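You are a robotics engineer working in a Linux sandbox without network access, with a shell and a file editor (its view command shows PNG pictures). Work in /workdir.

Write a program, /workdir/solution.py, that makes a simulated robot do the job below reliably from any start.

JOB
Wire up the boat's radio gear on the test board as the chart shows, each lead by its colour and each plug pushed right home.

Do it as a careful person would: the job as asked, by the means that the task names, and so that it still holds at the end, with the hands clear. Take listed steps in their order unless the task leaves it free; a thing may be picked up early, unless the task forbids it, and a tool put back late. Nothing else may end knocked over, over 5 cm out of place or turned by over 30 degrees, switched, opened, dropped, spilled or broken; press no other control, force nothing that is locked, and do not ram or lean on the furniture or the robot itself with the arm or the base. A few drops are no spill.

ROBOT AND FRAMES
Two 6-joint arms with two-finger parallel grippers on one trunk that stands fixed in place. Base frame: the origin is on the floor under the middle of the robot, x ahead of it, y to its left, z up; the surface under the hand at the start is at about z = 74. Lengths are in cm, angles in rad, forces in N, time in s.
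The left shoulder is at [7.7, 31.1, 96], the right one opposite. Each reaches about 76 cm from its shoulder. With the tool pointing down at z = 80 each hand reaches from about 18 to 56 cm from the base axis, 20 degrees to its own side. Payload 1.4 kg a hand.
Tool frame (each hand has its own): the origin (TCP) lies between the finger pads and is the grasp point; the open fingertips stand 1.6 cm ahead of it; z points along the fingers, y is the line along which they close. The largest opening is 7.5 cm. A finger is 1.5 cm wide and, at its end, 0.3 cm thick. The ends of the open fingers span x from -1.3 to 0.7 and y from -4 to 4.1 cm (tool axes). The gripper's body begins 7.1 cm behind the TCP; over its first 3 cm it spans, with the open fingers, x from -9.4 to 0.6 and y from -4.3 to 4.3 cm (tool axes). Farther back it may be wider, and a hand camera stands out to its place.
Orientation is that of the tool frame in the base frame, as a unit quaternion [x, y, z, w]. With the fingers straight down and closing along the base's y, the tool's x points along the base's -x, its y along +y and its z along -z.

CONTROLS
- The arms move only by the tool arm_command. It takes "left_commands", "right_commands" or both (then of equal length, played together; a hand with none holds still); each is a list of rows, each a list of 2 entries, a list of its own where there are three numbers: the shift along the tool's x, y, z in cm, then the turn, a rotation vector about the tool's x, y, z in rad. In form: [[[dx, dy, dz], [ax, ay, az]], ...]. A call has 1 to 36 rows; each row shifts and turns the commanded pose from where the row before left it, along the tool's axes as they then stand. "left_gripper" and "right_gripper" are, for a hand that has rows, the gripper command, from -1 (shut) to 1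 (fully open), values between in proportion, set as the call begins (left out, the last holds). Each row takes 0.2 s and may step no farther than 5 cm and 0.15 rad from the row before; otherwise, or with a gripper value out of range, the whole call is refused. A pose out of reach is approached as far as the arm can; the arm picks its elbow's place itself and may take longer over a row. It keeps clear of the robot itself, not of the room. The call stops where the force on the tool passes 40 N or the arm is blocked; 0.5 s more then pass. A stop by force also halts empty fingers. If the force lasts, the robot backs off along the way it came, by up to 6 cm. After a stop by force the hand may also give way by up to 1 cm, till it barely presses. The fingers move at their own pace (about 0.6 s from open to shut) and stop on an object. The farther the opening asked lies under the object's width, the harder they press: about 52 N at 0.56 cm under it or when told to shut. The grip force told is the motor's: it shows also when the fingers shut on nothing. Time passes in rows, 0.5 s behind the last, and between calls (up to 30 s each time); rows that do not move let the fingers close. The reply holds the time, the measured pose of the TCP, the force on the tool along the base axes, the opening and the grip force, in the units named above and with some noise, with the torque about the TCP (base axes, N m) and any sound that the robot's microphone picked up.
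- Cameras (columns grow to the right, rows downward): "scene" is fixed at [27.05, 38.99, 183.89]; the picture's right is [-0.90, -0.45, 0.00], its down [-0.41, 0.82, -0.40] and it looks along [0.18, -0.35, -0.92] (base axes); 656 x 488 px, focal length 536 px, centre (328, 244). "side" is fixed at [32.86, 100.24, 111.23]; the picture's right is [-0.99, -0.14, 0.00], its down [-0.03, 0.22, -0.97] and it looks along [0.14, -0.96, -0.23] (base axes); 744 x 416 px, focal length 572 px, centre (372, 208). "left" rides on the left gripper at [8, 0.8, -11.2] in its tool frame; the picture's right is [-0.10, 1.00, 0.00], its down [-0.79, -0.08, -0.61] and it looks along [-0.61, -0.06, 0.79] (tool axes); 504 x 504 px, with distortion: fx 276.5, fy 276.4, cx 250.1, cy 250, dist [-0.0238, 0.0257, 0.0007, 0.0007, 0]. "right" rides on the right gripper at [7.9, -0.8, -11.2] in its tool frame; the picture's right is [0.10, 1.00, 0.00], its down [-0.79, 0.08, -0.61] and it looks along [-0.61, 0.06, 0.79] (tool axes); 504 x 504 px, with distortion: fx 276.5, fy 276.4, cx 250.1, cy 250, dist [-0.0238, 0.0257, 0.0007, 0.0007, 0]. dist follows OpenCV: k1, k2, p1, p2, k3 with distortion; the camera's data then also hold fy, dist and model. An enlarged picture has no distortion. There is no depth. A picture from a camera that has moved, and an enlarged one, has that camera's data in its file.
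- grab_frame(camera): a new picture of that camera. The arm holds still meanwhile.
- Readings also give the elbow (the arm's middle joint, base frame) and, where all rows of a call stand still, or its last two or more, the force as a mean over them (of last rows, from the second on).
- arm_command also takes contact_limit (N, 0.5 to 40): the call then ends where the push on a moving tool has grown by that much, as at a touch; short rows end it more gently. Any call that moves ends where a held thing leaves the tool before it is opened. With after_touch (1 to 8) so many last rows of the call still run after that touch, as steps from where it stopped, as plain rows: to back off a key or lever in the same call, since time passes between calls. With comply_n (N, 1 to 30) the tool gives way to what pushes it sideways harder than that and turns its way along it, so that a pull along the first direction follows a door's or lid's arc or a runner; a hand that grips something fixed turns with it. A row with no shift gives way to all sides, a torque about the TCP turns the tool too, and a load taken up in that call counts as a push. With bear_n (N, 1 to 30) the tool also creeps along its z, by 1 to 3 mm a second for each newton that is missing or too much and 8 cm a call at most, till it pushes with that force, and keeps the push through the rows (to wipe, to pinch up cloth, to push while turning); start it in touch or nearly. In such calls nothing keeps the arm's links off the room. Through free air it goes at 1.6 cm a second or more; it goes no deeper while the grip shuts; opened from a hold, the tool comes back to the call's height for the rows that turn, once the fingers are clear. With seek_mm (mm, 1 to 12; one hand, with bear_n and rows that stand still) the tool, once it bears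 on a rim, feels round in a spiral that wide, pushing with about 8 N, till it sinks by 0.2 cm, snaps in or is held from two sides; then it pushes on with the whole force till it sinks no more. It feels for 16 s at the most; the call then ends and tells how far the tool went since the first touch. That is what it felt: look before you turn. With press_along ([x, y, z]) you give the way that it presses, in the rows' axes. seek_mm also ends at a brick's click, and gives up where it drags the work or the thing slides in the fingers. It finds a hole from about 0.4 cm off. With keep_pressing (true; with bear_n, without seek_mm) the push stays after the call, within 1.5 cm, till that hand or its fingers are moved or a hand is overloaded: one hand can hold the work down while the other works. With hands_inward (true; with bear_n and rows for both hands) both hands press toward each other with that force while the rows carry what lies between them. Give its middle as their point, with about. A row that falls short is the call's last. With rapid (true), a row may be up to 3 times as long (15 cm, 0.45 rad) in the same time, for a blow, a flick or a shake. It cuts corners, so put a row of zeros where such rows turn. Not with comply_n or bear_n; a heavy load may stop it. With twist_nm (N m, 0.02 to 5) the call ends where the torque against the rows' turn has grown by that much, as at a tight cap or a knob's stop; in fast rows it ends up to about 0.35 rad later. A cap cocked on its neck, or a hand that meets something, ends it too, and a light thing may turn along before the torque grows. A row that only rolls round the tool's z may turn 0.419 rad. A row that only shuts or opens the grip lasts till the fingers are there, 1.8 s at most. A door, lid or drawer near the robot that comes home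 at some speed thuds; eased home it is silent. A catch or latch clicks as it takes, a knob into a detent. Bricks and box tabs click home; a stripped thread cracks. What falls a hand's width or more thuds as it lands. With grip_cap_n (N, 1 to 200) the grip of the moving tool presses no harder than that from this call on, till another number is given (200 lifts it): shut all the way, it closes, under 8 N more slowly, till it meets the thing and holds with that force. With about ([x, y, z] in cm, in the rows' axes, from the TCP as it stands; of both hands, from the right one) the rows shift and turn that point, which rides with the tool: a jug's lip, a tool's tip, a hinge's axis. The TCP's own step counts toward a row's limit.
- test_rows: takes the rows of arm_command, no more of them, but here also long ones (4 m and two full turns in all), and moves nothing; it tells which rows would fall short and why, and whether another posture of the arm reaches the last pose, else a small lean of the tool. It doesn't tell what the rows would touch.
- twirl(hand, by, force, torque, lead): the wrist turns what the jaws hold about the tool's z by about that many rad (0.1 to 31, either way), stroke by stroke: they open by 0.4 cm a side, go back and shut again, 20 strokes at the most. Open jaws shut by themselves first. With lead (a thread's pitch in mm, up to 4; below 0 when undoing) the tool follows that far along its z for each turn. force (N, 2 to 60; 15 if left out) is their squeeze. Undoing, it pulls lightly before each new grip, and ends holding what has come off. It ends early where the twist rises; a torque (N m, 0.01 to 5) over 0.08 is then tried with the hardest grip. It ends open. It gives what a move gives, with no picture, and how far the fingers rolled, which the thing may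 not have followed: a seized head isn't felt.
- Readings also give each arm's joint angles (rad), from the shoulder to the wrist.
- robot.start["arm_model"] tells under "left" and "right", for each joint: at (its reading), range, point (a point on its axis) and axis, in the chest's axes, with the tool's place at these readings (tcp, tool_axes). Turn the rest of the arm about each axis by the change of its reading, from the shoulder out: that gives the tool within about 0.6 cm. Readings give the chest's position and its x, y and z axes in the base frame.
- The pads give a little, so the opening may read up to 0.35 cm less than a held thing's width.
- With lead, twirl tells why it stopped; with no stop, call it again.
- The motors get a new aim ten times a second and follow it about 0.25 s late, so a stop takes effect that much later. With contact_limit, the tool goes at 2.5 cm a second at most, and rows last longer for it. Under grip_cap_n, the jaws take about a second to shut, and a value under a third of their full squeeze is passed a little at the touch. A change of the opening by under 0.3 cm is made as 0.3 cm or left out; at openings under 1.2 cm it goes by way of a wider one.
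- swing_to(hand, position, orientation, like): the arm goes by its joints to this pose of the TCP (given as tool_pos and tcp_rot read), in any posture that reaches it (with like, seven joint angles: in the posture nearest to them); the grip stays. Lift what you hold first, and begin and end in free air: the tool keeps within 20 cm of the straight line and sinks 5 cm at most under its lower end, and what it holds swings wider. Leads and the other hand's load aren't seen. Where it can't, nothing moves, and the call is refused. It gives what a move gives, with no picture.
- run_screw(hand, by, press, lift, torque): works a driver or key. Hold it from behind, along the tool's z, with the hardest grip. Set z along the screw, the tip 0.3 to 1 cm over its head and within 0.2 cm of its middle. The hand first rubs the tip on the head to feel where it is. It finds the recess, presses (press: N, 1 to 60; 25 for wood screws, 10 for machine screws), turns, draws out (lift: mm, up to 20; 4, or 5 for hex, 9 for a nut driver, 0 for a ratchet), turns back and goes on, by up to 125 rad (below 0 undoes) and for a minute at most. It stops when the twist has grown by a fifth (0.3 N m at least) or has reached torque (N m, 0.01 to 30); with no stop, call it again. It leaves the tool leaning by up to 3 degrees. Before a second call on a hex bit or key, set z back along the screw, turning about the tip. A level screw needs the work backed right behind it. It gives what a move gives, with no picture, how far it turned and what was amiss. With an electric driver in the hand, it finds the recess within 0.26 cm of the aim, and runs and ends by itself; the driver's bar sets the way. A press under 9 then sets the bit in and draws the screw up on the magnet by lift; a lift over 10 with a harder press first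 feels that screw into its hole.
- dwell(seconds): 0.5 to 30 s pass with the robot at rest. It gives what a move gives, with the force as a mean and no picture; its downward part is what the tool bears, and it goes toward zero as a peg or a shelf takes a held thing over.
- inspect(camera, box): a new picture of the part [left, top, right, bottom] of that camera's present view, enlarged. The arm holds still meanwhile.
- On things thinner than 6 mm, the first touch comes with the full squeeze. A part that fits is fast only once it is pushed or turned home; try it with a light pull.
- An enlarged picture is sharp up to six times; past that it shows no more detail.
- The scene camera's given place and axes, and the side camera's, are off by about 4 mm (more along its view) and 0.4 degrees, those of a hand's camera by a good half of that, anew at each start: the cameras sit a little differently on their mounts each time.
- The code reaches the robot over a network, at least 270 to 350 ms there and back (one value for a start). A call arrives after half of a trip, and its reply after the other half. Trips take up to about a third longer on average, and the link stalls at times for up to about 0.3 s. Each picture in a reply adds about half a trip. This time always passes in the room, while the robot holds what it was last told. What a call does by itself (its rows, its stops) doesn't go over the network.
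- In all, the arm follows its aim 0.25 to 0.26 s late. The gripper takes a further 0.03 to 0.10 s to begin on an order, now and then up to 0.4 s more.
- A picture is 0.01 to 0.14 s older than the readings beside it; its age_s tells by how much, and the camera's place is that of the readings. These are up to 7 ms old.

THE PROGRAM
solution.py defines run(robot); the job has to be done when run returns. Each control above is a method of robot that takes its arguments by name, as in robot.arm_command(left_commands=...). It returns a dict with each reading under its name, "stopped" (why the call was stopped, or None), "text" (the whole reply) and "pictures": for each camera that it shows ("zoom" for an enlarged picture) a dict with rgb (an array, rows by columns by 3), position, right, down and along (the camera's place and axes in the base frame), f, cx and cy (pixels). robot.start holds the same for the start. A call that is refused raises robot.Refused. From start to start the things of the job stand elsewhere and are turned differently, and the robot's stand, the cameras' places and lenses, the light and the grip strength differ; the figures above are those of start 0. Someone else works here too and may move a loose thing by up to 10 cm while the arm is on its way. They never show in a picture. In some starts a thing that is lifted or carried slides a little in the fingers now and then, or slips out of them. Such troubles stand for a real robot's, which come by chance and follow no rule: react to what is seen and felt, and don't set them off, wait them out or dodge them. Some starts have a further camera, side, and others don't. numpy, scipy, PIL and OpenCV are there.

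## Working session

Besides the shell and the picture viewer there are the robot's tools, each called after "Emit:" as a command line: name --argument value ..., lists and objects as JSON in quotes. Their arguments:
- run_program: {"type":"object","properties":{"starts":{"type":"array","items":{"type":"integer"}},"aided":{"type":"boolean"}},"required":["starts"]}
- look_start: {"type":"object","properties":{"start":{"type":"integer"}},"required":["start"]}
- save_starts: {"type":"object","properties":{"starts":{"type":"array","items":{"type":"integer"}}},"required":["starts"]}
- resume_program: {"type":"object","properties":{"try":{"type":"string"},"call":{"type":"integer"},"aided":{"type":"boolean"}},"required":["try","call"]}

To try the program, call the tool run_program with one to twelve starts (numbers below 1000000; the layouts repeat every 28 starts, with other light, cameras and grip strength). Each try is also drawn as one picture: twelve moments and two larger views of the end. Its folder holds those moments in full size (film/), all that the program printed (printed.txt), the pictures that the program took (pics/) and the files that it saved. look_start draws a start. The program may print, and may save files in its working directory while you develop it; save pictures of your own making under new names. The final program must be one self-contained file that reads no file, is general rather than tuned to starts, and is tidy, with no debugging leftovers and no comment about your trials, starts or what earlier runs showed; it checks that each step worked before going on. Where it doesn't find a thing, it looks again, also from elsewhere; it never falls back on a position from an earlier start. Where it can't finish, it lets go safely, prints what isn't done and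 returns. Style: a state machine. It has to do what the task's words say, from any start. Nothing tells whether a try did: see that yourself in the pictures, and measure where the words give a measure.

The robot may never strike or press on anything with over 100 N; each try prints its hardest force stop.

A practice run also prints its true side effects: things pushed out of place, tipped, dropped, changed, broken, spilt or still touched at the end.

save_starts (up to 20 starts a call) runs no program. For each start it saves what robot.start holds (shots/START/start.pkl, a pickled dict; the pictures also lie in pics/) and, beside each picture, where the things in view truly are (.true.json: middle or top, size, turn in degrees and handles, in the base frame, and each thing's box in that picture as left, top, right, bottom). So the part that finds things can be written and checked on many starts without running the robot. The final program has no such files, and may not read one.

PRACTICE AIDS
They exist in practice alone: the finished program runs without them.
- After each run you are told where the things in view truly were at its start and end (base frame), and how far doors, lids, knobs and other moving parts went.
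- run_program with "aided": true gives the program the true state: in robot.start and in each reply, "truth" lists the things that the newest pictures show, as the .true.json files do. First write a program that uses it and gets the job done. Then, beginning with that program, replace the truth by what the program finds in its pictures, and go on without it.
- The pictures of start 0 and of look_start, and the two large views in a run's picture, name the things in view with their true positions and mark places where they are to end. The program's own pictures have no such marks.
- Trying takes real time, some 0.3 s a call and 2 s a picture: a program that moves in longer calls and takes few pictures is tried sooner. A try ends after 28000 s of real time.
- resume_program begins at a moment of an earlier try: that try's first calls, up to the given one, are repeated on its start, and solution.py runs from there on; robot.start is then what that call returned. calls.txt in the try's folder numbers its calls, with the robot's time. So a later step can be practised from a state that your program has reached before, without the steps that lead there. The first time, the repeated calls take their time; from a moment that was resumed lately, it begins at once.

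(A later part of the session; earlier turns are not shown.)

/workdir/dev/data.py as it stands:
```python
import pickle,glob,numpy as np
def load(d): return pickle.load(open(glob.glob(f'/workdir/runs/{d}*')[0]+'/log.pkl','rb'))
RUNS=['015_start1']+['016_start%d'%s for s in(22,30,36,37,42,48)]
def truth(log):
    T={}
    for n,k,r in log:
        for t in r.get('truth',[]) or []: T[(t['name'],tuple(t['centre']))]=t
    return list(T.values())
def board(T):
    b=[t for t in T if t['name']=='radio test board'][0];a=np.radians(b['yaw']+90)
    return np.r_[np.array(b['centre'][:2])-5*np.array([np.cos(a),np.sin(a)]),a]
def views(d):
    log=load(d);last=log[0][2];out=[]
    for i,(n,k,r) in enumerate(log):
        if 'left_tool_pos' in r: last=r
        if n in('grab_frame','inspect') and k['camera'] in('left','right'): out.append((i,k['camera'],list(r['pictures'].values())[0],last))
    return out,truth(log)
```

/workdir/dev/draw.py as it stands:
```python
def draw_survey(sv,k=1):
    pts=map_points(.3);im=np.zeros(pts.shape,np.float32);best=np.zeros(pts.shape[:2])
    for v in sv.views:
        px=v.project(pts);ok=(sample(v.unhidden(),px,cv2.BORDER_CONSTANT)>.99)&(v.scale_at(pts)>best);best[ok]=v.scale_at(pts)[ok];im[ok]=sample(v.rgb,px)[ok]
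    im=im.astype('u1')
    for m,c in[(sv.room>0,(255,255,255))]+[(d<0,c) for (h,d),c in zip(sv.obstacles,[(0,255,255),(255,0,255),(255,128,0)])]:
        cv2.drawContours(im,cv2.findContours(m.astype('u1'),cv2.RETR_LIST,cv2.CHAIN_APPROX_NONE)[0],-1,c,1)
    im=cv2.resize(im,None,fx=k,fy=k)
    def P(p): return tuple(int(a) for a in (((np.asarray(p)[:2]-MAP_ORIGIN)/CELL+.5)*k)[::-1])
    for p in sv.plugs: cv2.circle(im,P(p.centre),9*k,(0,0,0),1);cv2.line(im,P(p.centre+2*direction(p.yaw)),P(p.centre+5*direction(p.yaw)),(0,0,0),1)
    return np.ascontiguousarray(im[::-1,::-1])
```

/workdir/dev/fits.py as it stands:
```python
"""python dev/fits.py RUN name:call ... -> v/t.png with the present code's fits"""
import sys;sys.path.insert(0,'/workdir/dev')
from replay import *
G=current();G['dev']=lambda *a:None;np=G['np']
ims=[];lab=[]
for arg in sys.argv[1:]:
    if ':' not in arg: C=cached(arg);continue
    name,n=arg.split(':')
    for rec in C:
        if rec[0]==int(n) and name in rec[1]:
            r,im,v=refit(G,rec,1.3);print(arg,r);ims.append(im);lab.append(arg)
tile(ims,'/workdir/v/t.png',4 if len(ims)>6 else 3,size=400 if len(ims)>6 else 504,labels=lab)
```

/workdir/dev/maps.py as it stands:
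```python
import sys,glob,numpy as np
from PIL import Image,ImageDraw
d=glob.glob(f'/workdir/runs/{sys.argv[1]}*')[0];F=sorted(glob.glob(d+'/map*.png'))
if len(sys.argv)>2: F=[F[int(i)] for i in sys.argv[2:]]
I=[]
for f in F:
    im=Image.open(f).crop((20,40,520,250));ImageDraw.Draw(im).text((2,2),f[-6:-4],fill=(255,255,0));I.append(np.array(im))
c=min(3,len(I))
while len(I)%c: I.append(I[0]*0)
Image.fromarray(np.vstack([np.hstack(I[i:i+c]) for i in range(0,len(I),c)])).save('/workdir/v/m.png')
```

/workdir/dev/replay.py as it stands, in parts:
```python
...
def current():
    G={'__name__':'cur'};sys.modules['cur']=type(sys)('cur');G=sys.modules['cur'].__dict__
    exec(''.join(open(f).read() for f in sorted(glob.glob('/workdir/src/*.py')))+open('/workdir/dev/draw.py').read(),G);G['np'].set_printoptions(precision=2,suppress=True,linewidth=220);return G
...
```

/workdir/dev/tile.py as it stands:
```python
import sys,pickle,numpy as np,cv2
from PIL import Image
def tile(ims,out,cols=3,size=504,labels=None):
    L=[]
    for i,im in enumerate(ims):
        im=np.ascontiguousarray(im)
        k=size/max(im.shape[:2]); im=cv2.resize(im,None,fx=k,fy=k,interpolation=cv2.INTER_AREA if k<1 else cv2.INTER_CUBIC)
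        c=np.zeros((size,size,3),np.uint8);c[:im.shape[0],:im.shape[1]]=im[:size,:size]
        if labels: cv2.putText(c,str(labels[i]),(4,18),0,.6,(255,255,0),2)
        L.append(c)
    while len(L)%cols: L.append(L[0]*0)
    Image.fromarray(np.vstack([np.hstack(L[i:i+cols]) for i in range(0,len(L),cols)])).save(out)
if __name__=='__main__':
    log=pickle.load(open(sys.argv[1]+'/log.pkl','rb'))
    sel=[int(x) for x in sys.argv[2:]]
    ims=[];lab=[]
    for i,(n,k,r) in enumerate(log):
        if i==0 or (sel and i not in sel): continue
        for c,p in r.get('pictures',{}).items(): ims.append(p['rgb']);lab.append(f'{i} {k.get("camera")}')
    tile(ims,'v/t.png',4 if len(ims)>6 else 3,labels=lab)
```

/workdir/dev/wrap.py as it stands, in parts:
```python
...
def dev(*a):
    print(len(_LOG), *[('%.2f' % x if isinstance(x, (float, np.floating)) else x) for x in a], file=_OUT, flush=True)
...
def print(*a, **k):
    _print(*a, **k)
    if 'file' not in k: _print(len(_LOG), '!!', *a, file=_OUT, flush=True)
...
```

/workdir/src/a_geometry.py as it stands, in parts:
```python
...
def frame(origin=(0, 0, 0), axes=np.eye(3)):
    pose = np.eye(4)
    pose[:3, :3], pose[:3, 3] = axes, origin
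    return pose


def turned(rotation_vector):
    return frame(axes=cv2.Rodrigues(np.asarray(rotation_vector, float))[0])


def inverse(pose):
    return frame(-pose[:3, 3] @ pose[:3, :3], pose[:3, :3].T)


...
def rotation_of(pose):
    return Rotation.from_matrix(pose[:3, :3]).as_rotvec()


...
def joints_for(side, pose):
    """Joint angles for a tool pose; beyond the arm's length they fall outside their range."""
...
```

Emit:
run_program --starts '[23,1,8,14]'

```text
start 23: the program ran to its end; ended at 2897 s after 1420 calls; force stops 1, the hardest at 40 N; side effects: none; picture: runs/021_start23/film.png
truly, at the start (base frame, cm): green lead middle [54.6, 15.6, 74.2]; green plug middle [36.3, 16.3, 74.6], turned 88.0 degrees; green plug middle [72.9, 14.9, 74.6], turned -92.0 degrees; blue lead middle [42.2, -17.3, 74.2]; blue plug middle [43.0, 1.0, 74.6], turned -2.0 degrees; blue plug middle [41.4, -35.6, 74.6], turned 178.0 degrees; yellow lead middle [36.4, -20.2, 74.2]; yellow plug middle [38.0, 0.4, 74.6], turned -4.0 degrees; yellow plug middle [34.9, -40.7, 74.6], turned 176.0 degrees; red lead middle [52.9, -44.6, 74.2]; red plug middle [34.9, -46.5, 74.6], turned 96.0 degrees; red plug middle [70.9, -42.9, 74.6], turned -84.0 degrees; radio test board middle [52.9, -14.7, 80.2], turned -86.0 degrees; scrap tray middle [38.5, 26.0, 75.4], turned -90.0 degrees
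truly, at the end (base frame, cm): green lead middle [45.8, 12.6, 75.0]; green plug middle [58.2, 8.2, 77.7], turned -102.0 degrees; green plug middle [50.5, 23.4, 74.6], turned -59.0 degrees; blue lead middle [45.7, -3.6, 76.6]; blue plug middle [54.7, -8.8, 77.7], turned -102.0 degrees; blue plug middle [55.9, -2.8, 77.7], turned 79.0 degrees; yellow lead middle [33.3, -21.9, 74.3]; yellow plug middle [32.6, -2.5, 74.6], turned -7.0 degrees; yellow plug middle [44.9, -36.1, 74.6], turned -102.0 degrees; red lead middle [40.2, -11.2, 75.1]; red plug middle [52.5, -18.6, 77.7], turned -101.0 degrees; red plug middle [40.5, -14.5, 74.6], turned -106.0 degrees; motor clamp middle [36.8, 42.0, 74.5], turned -95.0 degrees; scrap tray middle [38.5, 26.0, 75.4], turned -90.0 degrees; thumb nut middle [42.3, 42.0, 74.8], turned 0.0 degrees; launch hull middle [52.0, 40.0, 79.0], turned -90.0 degrees
3 (left hand): the arm was blocked (hand on something outside); the commanded pose is now the measured one
push_home: arm_command stopped: stopped in row 13 (left hand): the arm was blocked (hand on something outside); the commanded pose is now the measured one
push_home: arm_command stopped: stopped in row 13 (left hand): the arm was blocked (hand on something outside); the commanded pose is now the measured one
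push_home: arm_command stopped: stopped in row 13 (left hand): the arm was blocked (hand on something outside); the commanded pose is now the measured one
push_home: arm_command stopped: stopped in row 14 (left hand): the arm was blocked (hand on something outside); the commanded pose is now the measured one
push_home: arm_command stopped: stopped in row 13 (left hand): the arm was blocked (hand on something outside); the commanded pose is now the measured one
push_home: arm_command stopped: stopped in row 13 (left hand): the arm was blocked (hand on something outside); the commanded pose is now the measured one
push_home: arm_command stopped: stopped in row 13 (left hand): the arm was blocked (hand on something outside); the commanded pose is now the measured one
push_home: arm_command stopped: stopped in row 13 (left hand): the arm was blocked (hand on something outside); the commanded pose is now the measured one
push_home: arm_command stopped: stopped in row 13 (left hand): the arm was blocked (hand on something outside); the commanded pose is now the measured one
push_home: arm_command stopped: stopped in row 13 (left hand): the arm was blocked (hand on something outside); the commanded pose is now the measured one
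push_home: arm_command stopped: stopped in row 13 (left hand): the arm was blocked (hand on something outside); the commanded pose is now the measured one
push_home: arm_command stopped: stopped in row 13 (left hand): the arm was blocked (hand on something outside); the commanded pose is now the measured one
push_home: arm_command stopped: stopped in row 14 (left hand): the arm was blocked (hand on something outside); the commanded pose is now the measured one
push_home: arm_command stopped: stopped in row 13 (left hand): the arm was blocked (hand on something outside); the commanded pose is now the measured one
push_home: arm_command stopped: stopped in row 13 (left hand): the arm was blocked (hand on something outside); the commanded pose is now the measured one
Not done: yellow (2 not home), green (1 not home), red (1 not home)

start 1: the program ran to its end; ended at 746 s after 365 calls; force stops 0; side effects: none; picture: runs/021_start1/film.png
truly, at the start (base frame, cm): green lead middle [54.3, 30.2, 74.2]; green plug middle [36.1, 32.0, 74.6], turned 84.0 degrees; green plug middle [72.5, 28.3, 74.6], turned -96.0 degrees; blue lead middle [44.1, 5.5, 74.2]; blue plug middle [43.3, 23.7, 74.6], turned 3.0 degrees; blue plug middle [45.0, -12.8, 74.6], turned -177.0 degrees; yellow lead middle [40.7, -0.3, 74.2]; yellow plug middle [37.6, 20.1, 74.6], turned 9.0 degrees; yellow plug middle [44.0, -20.6, 74.6], turned -171.0 degrees; red lead middle [53.8, -35.3, 74.2]; red plug middle [35.8, -33.1, 74.6], turned 83.0 degrees; red plug middle [71.7, -37.7, 74.6], turned -97.0 degrees; scrap tray middle [38.5, 41.0, 75.4], turned -90.0 degrees; motor clamp middle [36.8, 57.0, 74.5], turned -95.0 degrees; launch hull middle [52.0, 55.0, 79.0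], turned -90.0 degrees; new motor middle [39.4, 69.2, 75.1], turned -86.0 degrees
truly, at the end (base frame, cm): green lead middle [42.7, 16.2, 75.9]; green plug middle [52.7, 14.1, 77.7], turned -85.0 degrees; green plug middle [52.1, 20.2, 77.7], turned -85.0 degrees; blue lead middle [45.6, 3.6, 75.8]; blue plug middle [53.1, 9.1, 77.7], turned -85.0 degrees; blue plug middle [53.6, 2.9, 77.7], turned -85.0 degrees; yellow lead middle [45.8, -13.6, 75.5]; yellow plug middle [53.8, -2.1, 77.7], turned -86.0 degrees; yellow plug middle [55.7, -25.5, 77.7], turned -86.0 degrees; red lead middle [45.1, -11.9, 75.9]; red plug middle [54.2, -7.1, 77.7], turned -85.0 degrees; red plug middle [54.9, -15.9, 77.7], turned -84.0 degrees; scrap tray middle [38.5, 41.0, 75.4], turned -90.0 degrees; launch hull middle [52.0, 55.0, 79.0], turned -90.0 degrees; new motor middle [39.4, 69.2, 75.1], turned -86.0 degrees
approach: the plug sits badly in the fingers
All eight plugs are home.

start 8: the program ran to its end; ended at 1689 s after 879 calls; force stops 1, the hardest at 40 N; side effects: none; picture: runs/021_start8/film.png
truly, at the start (base frame, cm): green lead middle [55.6, 20.8, 74.3]; green plug middle [37.3, 19.9, 74.6], turned 93.0 degrees; green plug middle [73.8, 21.5, 74.6], turned -87.0 degrees; blue lead middle [33.5, -4.4, 74.2]; blue plug middle [29.1, 12.9, 74.6], turned 2.0 degrees; blue plug middle [38.4, -21.8, 74.6], turned -169.0 degrees; yellow lead middle [32.6, -0.2, 74.3]; yellow plug middle [31.9, 20.4, 74.6], turned 9.0 degrees; yellow plug middle [33.0, -20.8, 74.6], turned -172.0 degrees; red lead middle [53.2, -37.1, 74.2]; red plug middle [35.1, -37.8, 74.6], turned 92.0 degrees; red plug middle [71.3, -36.5, 74.6], turned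 -88.0 degrees; radio test board middle [51.9, -6.9, 80.3], turned -100.0 degrees; scrap tray middle [33.5, 36.0, 75.4], turned -90.0 degrees
truly, at the end (base frame, cm): green lead middle [36.7, 14.8, 76.2]; green plug middle [45.7, 19.1, 77.7], turned 86.0 degrees; green plug middle [44.9, 12.9, 77.7], turned -97.0 degrees; blue lead middle [35.1, 3.3, 76.3]; blue plug middle [43.3, 1.9, 77.7], turned -98.0 degrees; blue plug middle [44.1, 8.0, 77.7], turned -98.0 degrees; yellow lead middle [26.8, -0.1, 69.4]; yellow plug middle [42.2, -3.0, 77.6], turned -100.0 degrees; yellow plug middle [22.1, 0.3, 51.9], turned 80.0 degrees; red lead middle [24.3, -15.8, 74.0]; red plug middle [31.5, -29.9, 74.8], turned 44.0 degrees; red plug middle [30.9, -4.1, 74.6], turned 106.0 degrees; scrap tray middle [33.5, 36.0, 75.4], turned -90.0 degrees; motor clamp middle [31.8, 52.0, 74.5], turned -95.0 degrees; thumb nut middle [37.3, 52.0, 74.8], turned 0.0 degrees; launch hull middle [47.0, 50.0, 79.0], turned -90.0 degrees
take: the yellow plug is not where it was
line_up: the plug sits badly in the fingers
take: the blue plug is not where it was
take: the blue plug is not where it was
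take: the blue plug is not where it was
take: the blue plug is not where it was
take: arm_command stopped: stopped in row 1 (left hand): the force on the tool passed its limit at 40 N (the readings are from after the stop); the commanded pose is now the measured one
approach: the plug sits badly in the fingers
sight_board: the board is not where it was
approach: the plug sits badly in the fingers
approach: the socket does not show
take: the yellow plug is not where it was
take: the yellow plug is not where it was
take: the yellow plug is not where it was
take: the yellow plug is not where it was
take: arm_command stopped: stopped in row 6 (left hand): the arm was blocked (hand on something outside); the commanded pose is now the measured one
take: the yellow plug is not where it was
take: the yellow plug is not where it was
take: the fingers have not got it (opening 0.0 cm)
take: the fingers have not got it (opening 0.0 cm)
take: the fingers have not got it (opening 0.0 cm)
take: the yellow plug is not where it was
take: the yellow plug is not where it was
take: the yellow plug is not where it was
take: the yellow plug is not where it was
take: the fingers have not got it (opening 0.0 cm)
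take: the fingers have not got it (opening 0.0 cm)
take: the fingers have not got it (opening 0.0 cm)
take: the fingers have not got it (opening 0.0 cm)
take: the yellow plug is not where it was
take: the yellow plug is not where it was
take: the yellow plug is not where it was
take: the yellow plug is not where it was
take: the fingers have not got it (opening 0.0 cm)
Not done: yellow (1 not home), red (2 not home)

start 14: the program ran to its end; ended at 2923 s after 1480 calls; force stops 0; side effects: none; picture: runs/021_start14/film.png
truly, at the start (base frame, cm): green lead middle [55.0, 13.8, 74.2]; green plug middle [36.7, 13.8, 74.6], turned 90.0 degrees; green plug middle [73.3, 13.7, 74.6], turned -90.0 degrees; blue lead middle [42.5, -11.9, 74.2]; blue plug middle [42.8, 6.4, 74.6], turned -1.0 degrees; blue plug middle [42.3, -30.2, 74.6], turned 179.0 degrees; yellow lead middle [37.9, -20.8, 74.2]; yellow plug middle [39.7, -0.4, 74.6], turned -5.0 degrees; yellow plug middle [36.1, -41.3, 74.6], turned 175.0 degrees; red lead middle [58.9, -49.9, 74.2]; red plug middle [41.4, -54.4, 74.6], turned 104.0 degrees; motor clamp middle [36.8, 42.0, 74.5], turned -95.0 degrees; thumb nut middle [42.3, 42.0, 74.8], turned 0.0 degrees; scrap tray middle [38.5, 26.0, 75.4], turned -90.0 degrees; new motor middle [39.4, 54.2, 75.1], turned -86.0 degrees; launch hull middle [52.0, 40.0, 79.0], turned -90.0 degrees
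truly, at the end (base frame, cm): green lead middle [45.5, 13.9, 75.0]; green plug middle [58.4, 9.3, 77.7], turned -106.0 degrees; green plug middle [50.0, 23.2, 74.6], turned -65.0 degrees; blue lead middle [44.9, -2.6, 76.1]; blue plug middle [55.3, -1.4, 77.7], turned -106.0 degrees; blue plug middle [53.6, -7.4, 77.7], turned -105.0 degrees; yellow lead middle [32.4, -19.1, 74.2]; yellow plug middle [38.4, -0.9, 74.6], turned -30.0 degrees; yellow plug middle [40.0, -34.8, 74.6], turned -110.0 degrees; red lead middle [42.8, -18.7, 75.8]; red plug middle [50.7, -16.9, 77.7], turned -108.0 degrees; red plug middle [48.3, -25.5, 77.7], turned 74.0 degrees; motor clamp middle [36.8, 42.0, 74.5], turned -95.0 degrees; scrap tray middle [38.5, 26.0, 75.4], turned -90.0 degrees; thumb nut middle [42.3, 42.0, 74.8], turned 0.0 degrees; launch hull middle [52.0, 40.0, 79.0], turned -90.0 degrees
: stopped in row 13 (left hand): the arm was blocked (hand on something outside); the commanded pose is now the measured one
push_home: arm_command stopped: stopped in row 13 (left hand): the arm was blocked (hand on something outside); the commanded pose is now the measured one
push_home: arm_command stopped: stopped in row 13 (left hand): the arm was blocked (hand on something outside); the commanded pose is now the measured one
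push_home: arm_command stopped: stopped in row 13 (left hand): the arm was blocked (hand on something outside); the commanded pose is now the measured one
push_home: arm_command stopped: stopped in row 13 (left hand): the arm was blocked (hand on something outside); the commanded pose is now the measured one
push_home: arm_command stopped: stopped in row 13 (left hand): the arm was blocked (hand on something outside); the commanded pose is now the measured one
push_home: arm_command stopped: stopped in row 13 (left hand): the arm was blocked (hand on something outside); the commanded pose is now the measured one
push_home: arm_command stopped: stopped in row 13 (left hand): the arm was blocked (hand on something outside); the commanded pose is now the measured one
push_home: arm_command stopped: stopped in row 13 (left hand): the arm was blocked (hand on something outside); the commanded pose is now the measured one
push_home: arm_command stopped: stopped in row 13 (left hand): the arm was blocked (hand on something outside); the commanded pose is now the measured one
push_home: arm_command stopped: stopped in row 13 (left hand): the arm was blocked (hand on something outside); the commanded pose is now the measured one
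push_home: arm_command stopped: stopped in row 13 (left hand): the arm was blocked (hand on something outside); the commanded pose is now the measured one
push_home: arm_command stopped: stopped in row 13 (left hand): the arm was blocked (hand on something outside); the commanded pose is now the measured one
push_home: arm_command stopped: stopped in row 13 (left hand): the arm was blocked (hand on something outside); the commanded pose is now the measured one
push_home: arm_command stopped: stopped in row 13 (left hand): the arm was blocked (hand on something outside); the commanded pose is now the measured one
push_home: arm_command stopped: stopped in row 13 (left hand): the arm was blocked (hand on something outside); the commanded pose is now the measured one
Not done: yellow (2 not home), green (1 not home)
```

```bash
cd /workdir
cat > dev/sum.sh <<'E'
#!/bin/bash
# sum.sh RUN [pattern] : compact log
grep -E "${2:- (TASK|!!|push|board|END) }" /workdir/runs/$1*/dev.txt | sed -E "s/ skews.*//; s/\('spot', array\(/spot /; s/ None//g; s/ False$//; s/  +/ /g; s/\[ /[/g; s/; the commanded.*//; s/arm_command stopped: //" | cut -c1-${W:-150}
E
chmod +x dev/sum.sh; dev/sum.sh 021_start1/ 2>/dev/null; grep -E ' (TASK|!!|push|board|holder) ' runs/021_start1/dev.txt | sed -E "s/ skews.*//; s/\('spot', array\(/spot /; s/ None//g; s/ False$//; s/  +/ /g; s/\[ /[/g" | cut -c1-150; echo; dev/sum.sh 021_start23 ' (TASK|!!|push|board|holder) ' | head -50
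```

```text
5 board [53.83 -2.94] 10.83
5 TASK yellow [-12.2 -15.2] -84.00 right [35. 0. 0.] False 3.20 cost 0.00 socket -22.80
21 holder [0.08 -0.25 -0.22] [1.8 -0.97 7. ]
29 push 21 [0.94 -0.05 0.05] snap [0.38 -0.39 -0.22]
38 board [53.78 -2.9 ] 9.22
38 TASK yellow [-13.2 10.8] 78.00 right [35. 0. 0.] False 3.20 cost 0.13 socket 0.75
54 holder [-0.06 0.05 -0.05] [1.8 23.05 7.05]
61 push 21 [0.82 0.01 0.15] snap [-0.03 0.05 -0.06]
70 board [53.58 -2.95] 9.96
70 TASK blue [-9.6 -7.6] -96.00 left [35. 0. 0.] False 3.20 cost 1.56 socket 5.75
86 holder [0.23 0.1 -0.29] [1.8 -15.85 6.8 ]
94 push 21 [1.03 -0.05 0.14] snap [0.27 0.03 -0.41]
103 board [53.69 -2.87] 9.84
103 TASK blue [-5.2 27.2] 78.00 left [35. 0. -12.] False 3.20 cost 0.65 socket 12.00
121 holder [0.08 -0.14 -0.47] [1.8 -10.3 6.8]
127 push 21 [0.95 -0.01 0.06] [0.1 -0.16 -0.52]
128 push 27 [2.68 -0.22 0.13] snap [0.66 -0.07 -0.52]
137 board [54.99 -2.63] 7.10
137 TASK green [-13.6 37. ] 168.00 left [20. 7. 12.] True 3.20 cost 4.51 socket spot [-17.2, 6.2]), -132) [-20. 33.41 28. ]
156 board [54.86 -2.7 ] 6.53
156 TASK green [-17. 6.6] -132.00 left [20. 0. 0.] False 3.20 cost 5.53 socket spot [-17.2, 4.8]), -132) [-20. 31.78 28. ]
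175 board [54.65 -2.61] 7.14
175 TASK green [-7.2 34.6] 24.00 left [35. 0. 0.] False 3.20 cost 0.98 socket 23.25
192 holder [0.21 0.25 0.1 ] [1.8 -0.97 7. ]
200 push 21 [-0.34 -0.13 -0.41] [0.05 -0.01 -0.65]
202 !! approach: the plug sits badly in the fingers
204 TASK green [-6.64 24.26] -1.00 left [35. 0. 0.] False 3.20 cost 0 socket spot [-10.2, 32.8]), 0)
213 board [54.87 -2.54] 7.80
213 TASK green [-9. 33.] 12.00 left [35. 0. 0.] False 3.20 cost 0.88 socket 23.25
230 holder [0.14 0.04 -0.2 ] [1.8 -0.97 7. ]
236 push 21 [0.64 0.03 0.11] [0.05 -0.16 -0.8 ]
237 push 27 [2.83 -0.21 0.31] snap [0.78 -0.08 -0.79]
246 board [56.07 -2.44] 4.74
246 TASK green [-18.2 2.4] -72.00 left [35. 0. 0.] False 3.20 cost 0.12 socket 17.00
262 holder [-0.03 -0.02 -0.43] [1.8 -4.4 7. ]
268 push 21 [1.12 0.02 0.04] snap [-0.11 -0.15 -0.84]
277 board [55.96 -2.38] 4.92
277 TASK red [-21.6 -28.8] 168.00 right [20. 0. 0.] True 3.20 cost 4.05 socket spot [-18.6, -5. ]), 108) [-23.5 -32.63 28. ]
296 board [55.97 -2.4 ] 5.18
296 TASK red [-0.8 -35.2] -54.00 right [35. 0. 0.] False 3.20 cost 1.55 socket -13.10
313 holder [0.04 -0.11 -0.31] [1.8 11.9 6.6]
319 push 21 [0.9 -0.04 0.08] snap [0.09 -0.06 -0.35]
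328 board [55.86 -2.45] 5.05
328 TASK red [-18.4 2. ] 42.00 right [35. 0. 0.] False 3.20 cost 0.12 socket -4.25
344 holder [0.08 -0.1 -0.29] [1.8 17.2 6.6]
352 push 21 [0.78 0.01 0.07] snap [0.05 -0.1 -0.34]
361 board [55.72 -2.62] 4.53
365 !! All eight plugs are home.

5 board [48.3 -14.8] 2.61
5 TASK yellow [-14.8 -25.2] -96.00 right [35. 0. 0.] False 3.20 cost 0.04 socket -22.80
21 holder [-0.07 -0.47 -0.14] [1.8 -0.97 7. ]
28 !! push_home: stopped in row 14 (left hand): the arm was blocked (hand on something outside)
30 TASK yellow [-5.56 -22.46] -1.00 right [35. 0. 0.] False 3.20 cost 0 socket spot [-10.2, -12. ]), 24)
39 board [48.01 -14.54] 3.61
39 TASK yellow [-8.8 -13.4] 18.00 right [35. 0. 0.] False 3.20 cost 0.15 socket -22.80
55 holder [-0.08 -0.27 -0.24] [1.8 -0.97 7. ]
61 !! push_home: stopped in row 14 (left hand): the arm was blocked (hand on something outside)
63 TASK yellow [-5.78 -22.84] -2.00 right [35. 0. 0.] False 3.20 cost 0 socket spot [-11.6, -23.2]), -36)
72 board [48.47 -14.63] 3.55
72 TASK yellow [-11.2 -23.8] -36.00 right [35. 0. 0.] False 3.20 cost 0.16 socket -22.80
80 !! take: stopped in row 1 (right hand): the force on the tool passed its limit at 40 N (the readings are from after the stop)
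87 board [47.99 -14.63] 3.78
87 TASK yellow [-11.2 -23.8] -36.00 right [35. 0. 0.] False 3.20 cost 0.14 socket -22.80
103 holder [-0.05 -0.43 -0.13] [1.8 -0.97 7. ]
109 !! push_home: stopped in row 13 (left hand): the arm was blocked (hand on something outside)
111 TASK yellow [-5.9 -22.38] -0.00 right [35. 0. 0.] False 3.20 cost 0 socket spot [-11.6, -14.8]), 36)
120 board [48.36 -14.68] 2.65
120 TASK blue [-4. 16.] 78.00 right [35. -7. 0.] False 3.20 cost 1.15 socket 5.75
136 holder [-0.2 -0.1 -0.05] [1.8 23.5 7.05]
143 push 21 [1.07 0.07 0.16] snap [-0.18 -0.09 -0.05]
152 board [48.28 -14.62] 3.51
152 TASK blue [-7.6 -19.8] -78.00 right [20. 0. 0.] False 3.20 cost 4.13 socket spot [-6. , 14.6]), -72)
170 board [48.03 -14.59] 3.86
170 TASK blue [-5.2 13.6] 24.00 left [35. 0. 0.] False 3.20 cost 0.40 socket 12.00
187 holder [-0.06 0.12 -0.04] [1.8 -10.3 6.8]
193 push 21 [0.3 -0.38 0.04] [-0.04 0.12 -0.05]
194 push 27 [0.89 -0.42 0.19] [0.03 0.04 -0.07]
195 push 33 [1.98 0.01 0.13] [0.77 0.02 -0.06]
197 !! approach: the plug sits badly in the fingers
199 TASK blue [-6.86 13.53] -1.00 left [35. 0. 0.] False 3.20 cost 0 socket spot [-7.4, 27.2]), 0)
208 board [50.56 -14.09] -1.82
208 TASK blue [-12.4 26.4] 84.00 left [35. 0. -12.] False 3.20 cost 1.06 socket 12.00
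224 holder [-0.19 0.14 -0.26] [1.8 -10.3 6.8]
230 push 21 [1.11 -0.11 -0.06] [-0.16 0.14 -0.27]
231 push 27 [1.38 -0.05 -0.04] [-0.1 0.12 -0.27]
232 push 33 [4.83 -0.28 0.17] snap [0.66 0.15 -0.24]
241 board [53.29 -14.26] -7.98
241 TASK green [-20.4 28.6] -174.00 left [20. 7. 0.] True 3.20 cost 4.30 socket spot [-18.6, 6.2]), -120) [-24. 30.05 28. ]
260 board [53.64 -14.33] -9.31
260 TASK green [-18.2 5.4] -126.00 left [20. 0. 0.] False 3.20 cost 5.51 socket spot [-17.2, 3.4]), -108) [-24. 31.22 28. ]
282 board [53.31 -14.19] -8.36
282 TASK green [-16.2 5.4] -114.00 left [35. 0. 0.] False 3.20 cost 1.36 socket 23.25
287 !! take: the green plug is not where it was
294 board [53.34 -14.18] -8.36
294 TASK green [-16. 5.6] -114.00 left [35. 0. 0.] False 3.20 cost 1.39 socket 23.25
304 !! take: the plug sits badly in the fingers
305 TASK green [-18.89 4.39] -92.00 left [35. 0. 0.] False 3.20 cost 0 socket spot [-10.2, 16. ]), -96)
314 board [53.35 -14.3 ] -8.51
```

```bash
cd /workdir && python - <<'E'
import sys;sys.path.insert(0,'dev')
from replay import *
from data import *
G=current();globals().update({k:v for k,v in G.items() if not k.startswith('__')})
def rd(r,h): return frame(r[h+'_tool_pos'],Rotation.from_quat(r[h+'_tcp_rot']).as_matrix())
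for run,calls in (('021_start23',(28,61,143,193)),('019',(174,176)),('021_start1/',(29,236))):
  log=load(run.rstrip('/')) if run[-1]!='/' else pickle.load(open('runs/021_start1/log.pkl','rb'))
  for c in calls:
    n,k,r=log[c];prev=[x[2] for x in log[:c] if 'left_tool_pos' in x[2]][-1]
    print(run,c,len(k['left_commands']),r['stopped'] and r['stopped'][:50])
    for h in('left','right'):
        P=rd(prev,h);Q=P.copy();best=(0,)
        for d,a in k[h+'_commands']:
            Q=Q@frame(d)@turned(a);o=np.linalg.norm((Q-P)[:3,3])
            if o>best[0]: best=(o,(Q-P)[:3,3],np.linalg.norm(rotation_of(inverse(P)@Q)),joints_for(h,Q))
        print('  ',h,P[:3,3],'q',joints_for(h,P),'off %.1f'%best[0],best[1],'rot %.2f'%best[2],'q+',best[3],'F',r[h+'_contact_force'])
  if run=='021_start23': print(log[28][2]['text'][:900])
E
```

```text
021_start23 28 31 stopped in row 14 (left hand): the arm was blocked
   left [ 49.86 -15.29  82.11] q [ 0.8   1.    1.17  0.12  1.57 -0.05] off 23.0 [-12.45  11.91 -15.26] rot 0.70 q+ [ 0.81  1.17  1.28  0.54  1.55 -0.05] F [-0.6, 1.8, 3.0]
   right [ 45.36 -37.71  78.7 ] q [-0.23  0.47  2.13  0.02  1.41 -0.26] off 18.0 [13.91  0.19 11.47] rot 0.60 q+ [-0.19  0.47  1.98 -0.42  1.33 -0.25] F [-0.4, 0.7, 2.6]
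021_start23 61 30 stopped in row 14 (left hand): the arm was blocked
   left [ 49.49 -15.12  82.23] q [ 0.81  1.04  1.06  0.27  1.59 -0.06] off 21.9 [-12.03  11.38 -14.29] rot 0.67 q+ [ 0.82  1.2   1.17  0.67  1.57 -0.05] F [-2.1, 1.4, 2.1]
   right [ 45.39 -37.51  78.95] q [-0.22  0.45  2.18 -0.06  1.45 -0.21] off 18.0 [13.53  0.6  11.82] rot 0.59 q+ [-0.18  0.44  2.03 -0.49  1.37 -0.18] F [-3.1, 1.4, 4.1]
021_start23 143 30 None
   left [48.82  9.01 82.43] q [ 0.46  0.78  1.36  0.69  1.58 -0.05] off 12.5 [-9.8   4.24 -6.51] rot 0.43 q+ [ 0.47  0.9   1.46  0.9   1.56 -0.05] F [-3.2, 1.3, 9.4]
   right [43.21 -9.42 78.97] q [0.56 0.55 1.97 0.15 1.83 0.46] off 16.7 [13.32  1.18 10.07] rot 0.56 q+ [ 0.5   0.55  1.83 -0.26  1.98  0.44] F [-2.5, -1.3, -0.4]
021_start23 193 30 None
   left [42.56 -2.73 78.73] q [0.81 0.81 1.49 0.47 1.97 0.72] off 14.6 [12.75  1.95  6.83] rot 0.49 q+ [0.69 0.82 1.39 0.16 2.21 0.69] F [-5.0, 2.9, 1.2]
   right [ 50.65 -24.65  82.45] q [0.12 0.66 1.57 0.58 1.58 0.02] off 12.6 [-11.02  -1.29  -5.93] rot 0.44 q+ [0.12 0.77 1.67 0.8  1.58 0.01] F [-3.9, 0.3, 10.3]
time_s: 56.6
left_tool_pos: [49.2, -15.17, 82.02]
left_tcp_rot: [0.375, 0.833, -0.155, 0.376]
left_contact_force: [-0.6, 1.8, 3.0]
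left_ft_torque: [0.03, 0.03, 0.03]
left_grip_width: 0.0
left_grasp_force: 35.7
left_joint angles: [0.808, 0.99, 0.0, 1.192, 0.122, 1.564, -0.037]
left_elbow: [22.6, 12.6, 110.5]
right_tool_pos: [46.28, -37.72, 78.95]
right_tcp_rot: [-0.029, 0.965, 0.017, 0.26]
right_contact_force: [-0.4, 0.7, 2.6]
right_ft_torque: [0.01, -0.05, 0.04]
right_grip_width: 1.1
right_grasp_force: 49.5
right_joint angles: [-0.229, 0.499, 0.0, 2.061, 0.077, 1.41, -0.246]
right_elbow: [20.2, -33.3, 119.21]
left joints allow a turn about the tool's z of: [1.92, -2.094]
right joints allow a turn about the tool's z of: [2.269, -1.745]
chest position: [-0.01, 0.01, 95.99]
chest axes: [[1.0, 0.0002, 0.0001], [-0.0002, 1.0, -0.0001], [-0.0001, 0.0001, 1.0]]
stops so far: 1
stopped in row 14
019 174 25 None
   left [ 50.85 -15.16  82.1 ] q [ 0.79  1.02  1.15  0.1   1.58 -0.04] off 19.6 [ -9.21   9.32 -14.57] rot 0.56 q+ [ 0.8   1.18  1.23  0.42  1.58 -0.04] F [-0.2, 0.1, 2.5]
   right [ 46.46 -37.66  78.99] q [-0.21  0.53  1.99  0.17  1.44 -0.24] off 6.6 [ 5.87 -0.1   2.93] rot 0.22 q+ [-0.2   0.53  1.94  0.    1.41 -0.23] F [-4.4, 0.6, 3.7]
019 176 28 None
   left [ 50.94 -15.3   82.09] q [ 0.8   1.02  1.15  0.09  1.58 -0.04] off 19.6 [ -9.15   9.24 -14.66] rot 0.56 q+ [ 0.8   1.19  1.22  0.41  1.58 -0.04] F [-0.1, 0.6, 3.1]
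   right [ 46.64 -37.65  78.94] q [-0.21  0.54  1.97  0.19  1.45 -0.23] off 17.4 [13.51 -0.1  11.03] rot 0.61 q+ [-0.19  0.51  1.87 -0.29  1.37 -0.21] F [-1.5, 1.1, 3.1]
021_start1/ 29 30 None
   left [55.64 -3.46 82.27] q [ 0.6   0.97  1.13  0.35  1.59 -0.05] off 20.0 [-13.35   8.09 -12.5 ] rot 0.63 q+ [ 0.61  1.13  1.24  0.71  1.56 -0.05] F [-3.0, 1.8, 5.9]
   right [ 53.27 -26.01  78.52] q [ 0.1   0.79  1.53  0.45  1.57 -0.13] off 18.6 [14.78  3.43 10.82] rot 0.63 q+ [ 0.12  0.79  1.36 -0.02  1.53 -0.13] F [-5.2, -2.6, 5.4]
021_start1/ 236 30 None
   left [47.59 20.01 78.47] q [0.28 0.56 1.99 0.08 1.76 0.29] off 17.5 [13.54  1.64 10.94] rot 0.58 q+ [ 0.22  0.56  1.85 -0.34  1.88  0.27] F [-7.7, -0.1, 7.7]
   right [56.1  -3.83 82.71] q [ 0.5   0.96  1.08  0.58  1.62 -0.04] off 17.2 [-12.46  -6.19 -10.17] rot 0.56 q+ [ 0.5   1.09  1.2   0.88  1.6  -0.04] F [-2.3, -0.3, 4.9]
```

```bash
cd /workdir && dev/sum.sh 021_start8 ' (TASK|!!|push|plugs|hover) ' | head -62 | sed 's/seated.*//' | cut -c1-175; python dev/maps.py 021_start8 0 1 2 3 4 5 6 7 8 9 10 11
```

```text
5 plugs y(-19.6,23.4,102|1.30) y(-11.2,-17.0,-72|1.30) b(-21.2,15.4,102|1.29) b(-5.8,-16.8,-66|1.28) g(-13.8,24.2,-168|1.30) g(21.8,32.4,18|1.02) r(-6
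5 TASK yellow [-11.2 -17. ] -72.00 left [35. 0. 0.] False 3.20 cost 1.07 socket 0.75
10 !! take: the yellow plug is not where it was
17 plugs y(-19.4,23.6,108|1.30) y(-11.4,-16.6,-66|1.29) b(-20.8,15.6,102|1.30) b(-6.0,-16.6,-66|1.25) g(-13.6,24.2,-168|1.30) g(21.2,31.6,-168|1.05) r
17 TASK yellow [-11.4 -16.6] -66.00 right [35. 0. 12.] False 3.20 cost 0.52 socket -22.80
22 hover 1.30 [0.01 0.66 -0.18] [-4.72 -2.18] 0.86
41 push 21 [0.63 -0.04 0.1 ] snap [0.38 -0.35 0.88]
50 plugs y(-18.0,10.8,96|1.30) b(-20.6,15.6,102|1.30) b(-6.0,-16.6,-66|1.24) g(-13.4,24.2,-168|1.30) g(21.8,32.6,-156|1.02) r(-6.2,-33.2,-168|1.28) se
50 TASK yellow [-18. 10.8] 96.00 right [35. 0. 0.] False 3.20 cost 1.59 socket 0.75
55 hover 1.30 [-0.75 1.02 0. ] [1.07 -1.7 ] 0.88
71 !! line_up: the plug sits badly in the fingers
73 TASK yellow [-5.69 0.85] 1.00 right [35. 0. 0.] False 3.20 cost 0 socket spot [-6. , 4.8]), 0)
82 plugs y(-5.0,4.8,30|1.27) b(-20.6,15.6,108|1.30) b(-5.8,-17.0,-66|1.26) g(-13.6,24.2,-168|1.30) g(21.8,32.6,-156|1.02) r(-6.2,-33.2,-168|1.27) seat
82 TASK yellow [-5. 4.8] 30.00 left [35. 0. 0.] False 3.20 cost 0.30 socket 0.75
87 hover 1.30 [-0.76 -0.53 0.58] [-2.97 -1.18] 0.87
107 push 21 [0.74 0.08 0.09] snap [0.02 0.03 -0.6 ]
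116 plugs b(-21.2,15.4,108|1.30) b(-5.8,-16.8,-66|1.24) g(-14.0,24.2,-168|1.30) g(21.8,32.8,-150|1.03) r(-6.2,-33.2,-168|1.28) 
116 TASK blue [-5.8 -16.8] -66.00 left [42. 0. 0.] False 3.20 cost 1.54 socket 5.75
121 !! take: the blue plug is not where it was
128 plugs b(-20.8,15.6,108|1.30) b(-5.8,-16.8,-66|1.27) g(-13.8,24.2,-168|1.28) g(21.6,32.0,-168|1.06) r(-6.2,-33.2,-168|1.26) 
128 TASK blue [-20.8 15.6] 108.00 right [35. 0. 0.] False 3.20 cost 1.59 socket 5.75
133 hover 1.30 [-1.44 0.63 -0. ] [0.8 -1.35] 0.84
156 push 21 [0.95 0.11 0.17] snap [-0.02 -0.17 0.51]
165 plugs b(-6.0,-17.0,-42|1.26) g(-13.6,24.2,-168|1.29) g(21.8,32.2,-150|1.04) r(-6.2,-33.2,-168|1.27) 
165 TASK blue [-6. -17.] -42.00 left [35. 0. 0.] False 3.20 cost 0.37 socket 12.00
170 !! take: the blue plug is not where it was
177 plugs b(-5.8,-17.2,-42|1.24) g(-13.6,24.4,-168|1.29) g(21.8,32.8,-150|1.03) r(-6.2,-33.2,-168|1.28) 
177 TASK blue [-5.8 -17.2] -42.00 left [35. 0. 0.] False 3.20 cost 0.43 socket 12.00
182 !! take: the blue plug is not where it was
189 plugs b(-5.8,-17.2,-42|1.24) g(-13.6,24.2,-168|1.28) g(21.8,32.6,-150|1.05) r(-6.2,-33.2,-168|1.27) 
189 TASK blue [-5.8 -17.2] -42.00 left [35. 0. 0.] False 3.20 cost 0.34 socket 12.00
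194 !! take: the blue plug is not where it was
201 plugs b(-5.8,-17.2,-42|1.25) g(-13.6,24.2,-168|1.29) g(21.8,32.8,-150|1.05) r(-6.2,-33.2,-168|1.27) 
201 TASK blue [-5.8 -17.2] -42.00 left [35. 0. 0.] False 3.20 cost 0.32 socket 12.00
206 hover 1.17 [0.19 -1.24 1.14] [-3.86 1.65] 0.86
228 push 21 [1.01 0.03 0.15] [0.18 0.05 -0.62]
229 push 27 [1.04 0.02 0.15] [0.23 0.03 -0.63]
230 push 33 [3.98 -0.14 0.41] snap [1.12 0.2 -0.54]
239 plugs g(-13.6,23.4,-162|1.26) g(21.8,36.0,30|1.14) r(-5.2,-34.0,-162|1.26) 
239 TASK green [-13.6 23.4] -162.00 left [20. 0. 0.] True 3.20 cost 4.03 socket spot [-20. , 4.8]), -108) [-21.5 31.29 28. ]
244 hover 1.30 [-0.77 0.09 0.05] [-2.33 -1.92] 0.83
258 plugs g(-12.8,11.0,-120|1.30) g(13.0,35.8,42|1.25) r(-6.8,-31.2,-174|1.27) 
258 TASK green [-12.8 11. ] -120.00 left [20. 0. 0.] False 3.20 cost 5.69 socket spot [-11.6, 9. ]), 0) [-19. 28.22 28. ]
263 hover 1.30 [-0.31 -1.13 0.13] [4.78 -1.81] 0.87
278 plugs g(-6.6,32.8,24|1.30) g(-10.0,7.4,-36|1.30) r(-6.6,-31.2,-174|1.27) 
278 TASK green [-6.6 32.8] 24.00 left [35. 0. 0.] False 3.20 cost 1.58 socket 23.25
283 hover 1.30 [-0.76 0.46 0.72] [2.47 0.76] 0.87
286 !! take: stopped in row 1 (left hand): the force on the tool passed its limit at 40 N (the readings are from after the stop)
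293 plugs g(-10.0,7.4,-36|1.30) g(-6.4,33.0,24|1.29) r(-6.6,-31.2,-174|1.28) 
293 TASK green [-10. 7.4] -36.00 left [35. 0. 0.] False 3.20 cost 1.58 socket 23.25
298 hover 1.30 [-0.14 -0.48 1.5 ] [-1.87 5.89] 0.63
311 !! approach: the plug sits badly in the fingers
313 TASK green [-6.43 23.14] -1.00 left [35. 0. 0.] False 3.20 cost 0 socket spot [-11.6, 14.6]), 36)
322 plugs g(-7.2,33.6,30|1.30) g(-11.0,14.6,-6|1.27) r(-6.6,-31.2,-174|1.28) 
322 TASK red [-6.6 -31.2] -174.00 right [20. 0. 0.] True 3.20 cost 4.20 socket spot [-11.6, -20.4]), -60) [-19. -30.77 28. ]
327 hover 1.30 [-0.45 -0.36 -0.22] [0.61 2.18] 0.71
341 plugs g(-6.8,33.6,30|1.29) g(-10.8,14.6,-12|1.26) r(-11.4,-20.0,-66|1.28) r(1.0,-29.0,-60|1.26) 
341 TASK red [-11.4 -20. ] -66.00 right [20. 0. 0.] False 3.20 cost 5.60 socket spot [-6. , -14.8]), -60) [-19. -24.28 28. ]
346 hover 1.30 [0.05 0.61 -0.34] [5.2 -0.58] 0.87
360 plugs g(-7.2,33.6,30|1.29) g(-11.0,14.6,-6|1.28) r(-4.4,-14.6,-72|1.24) r(-2.2,-23.4,-24|1.20) 
360 TASK red [-2.2 -23.4] -24.00 right [35. 0. 12.] False 3.20 cost 5.91 socket -13.10
365 hover 1.27 [-0.65 0.58 0.02] [-10.14 -1.07] 0.67
```

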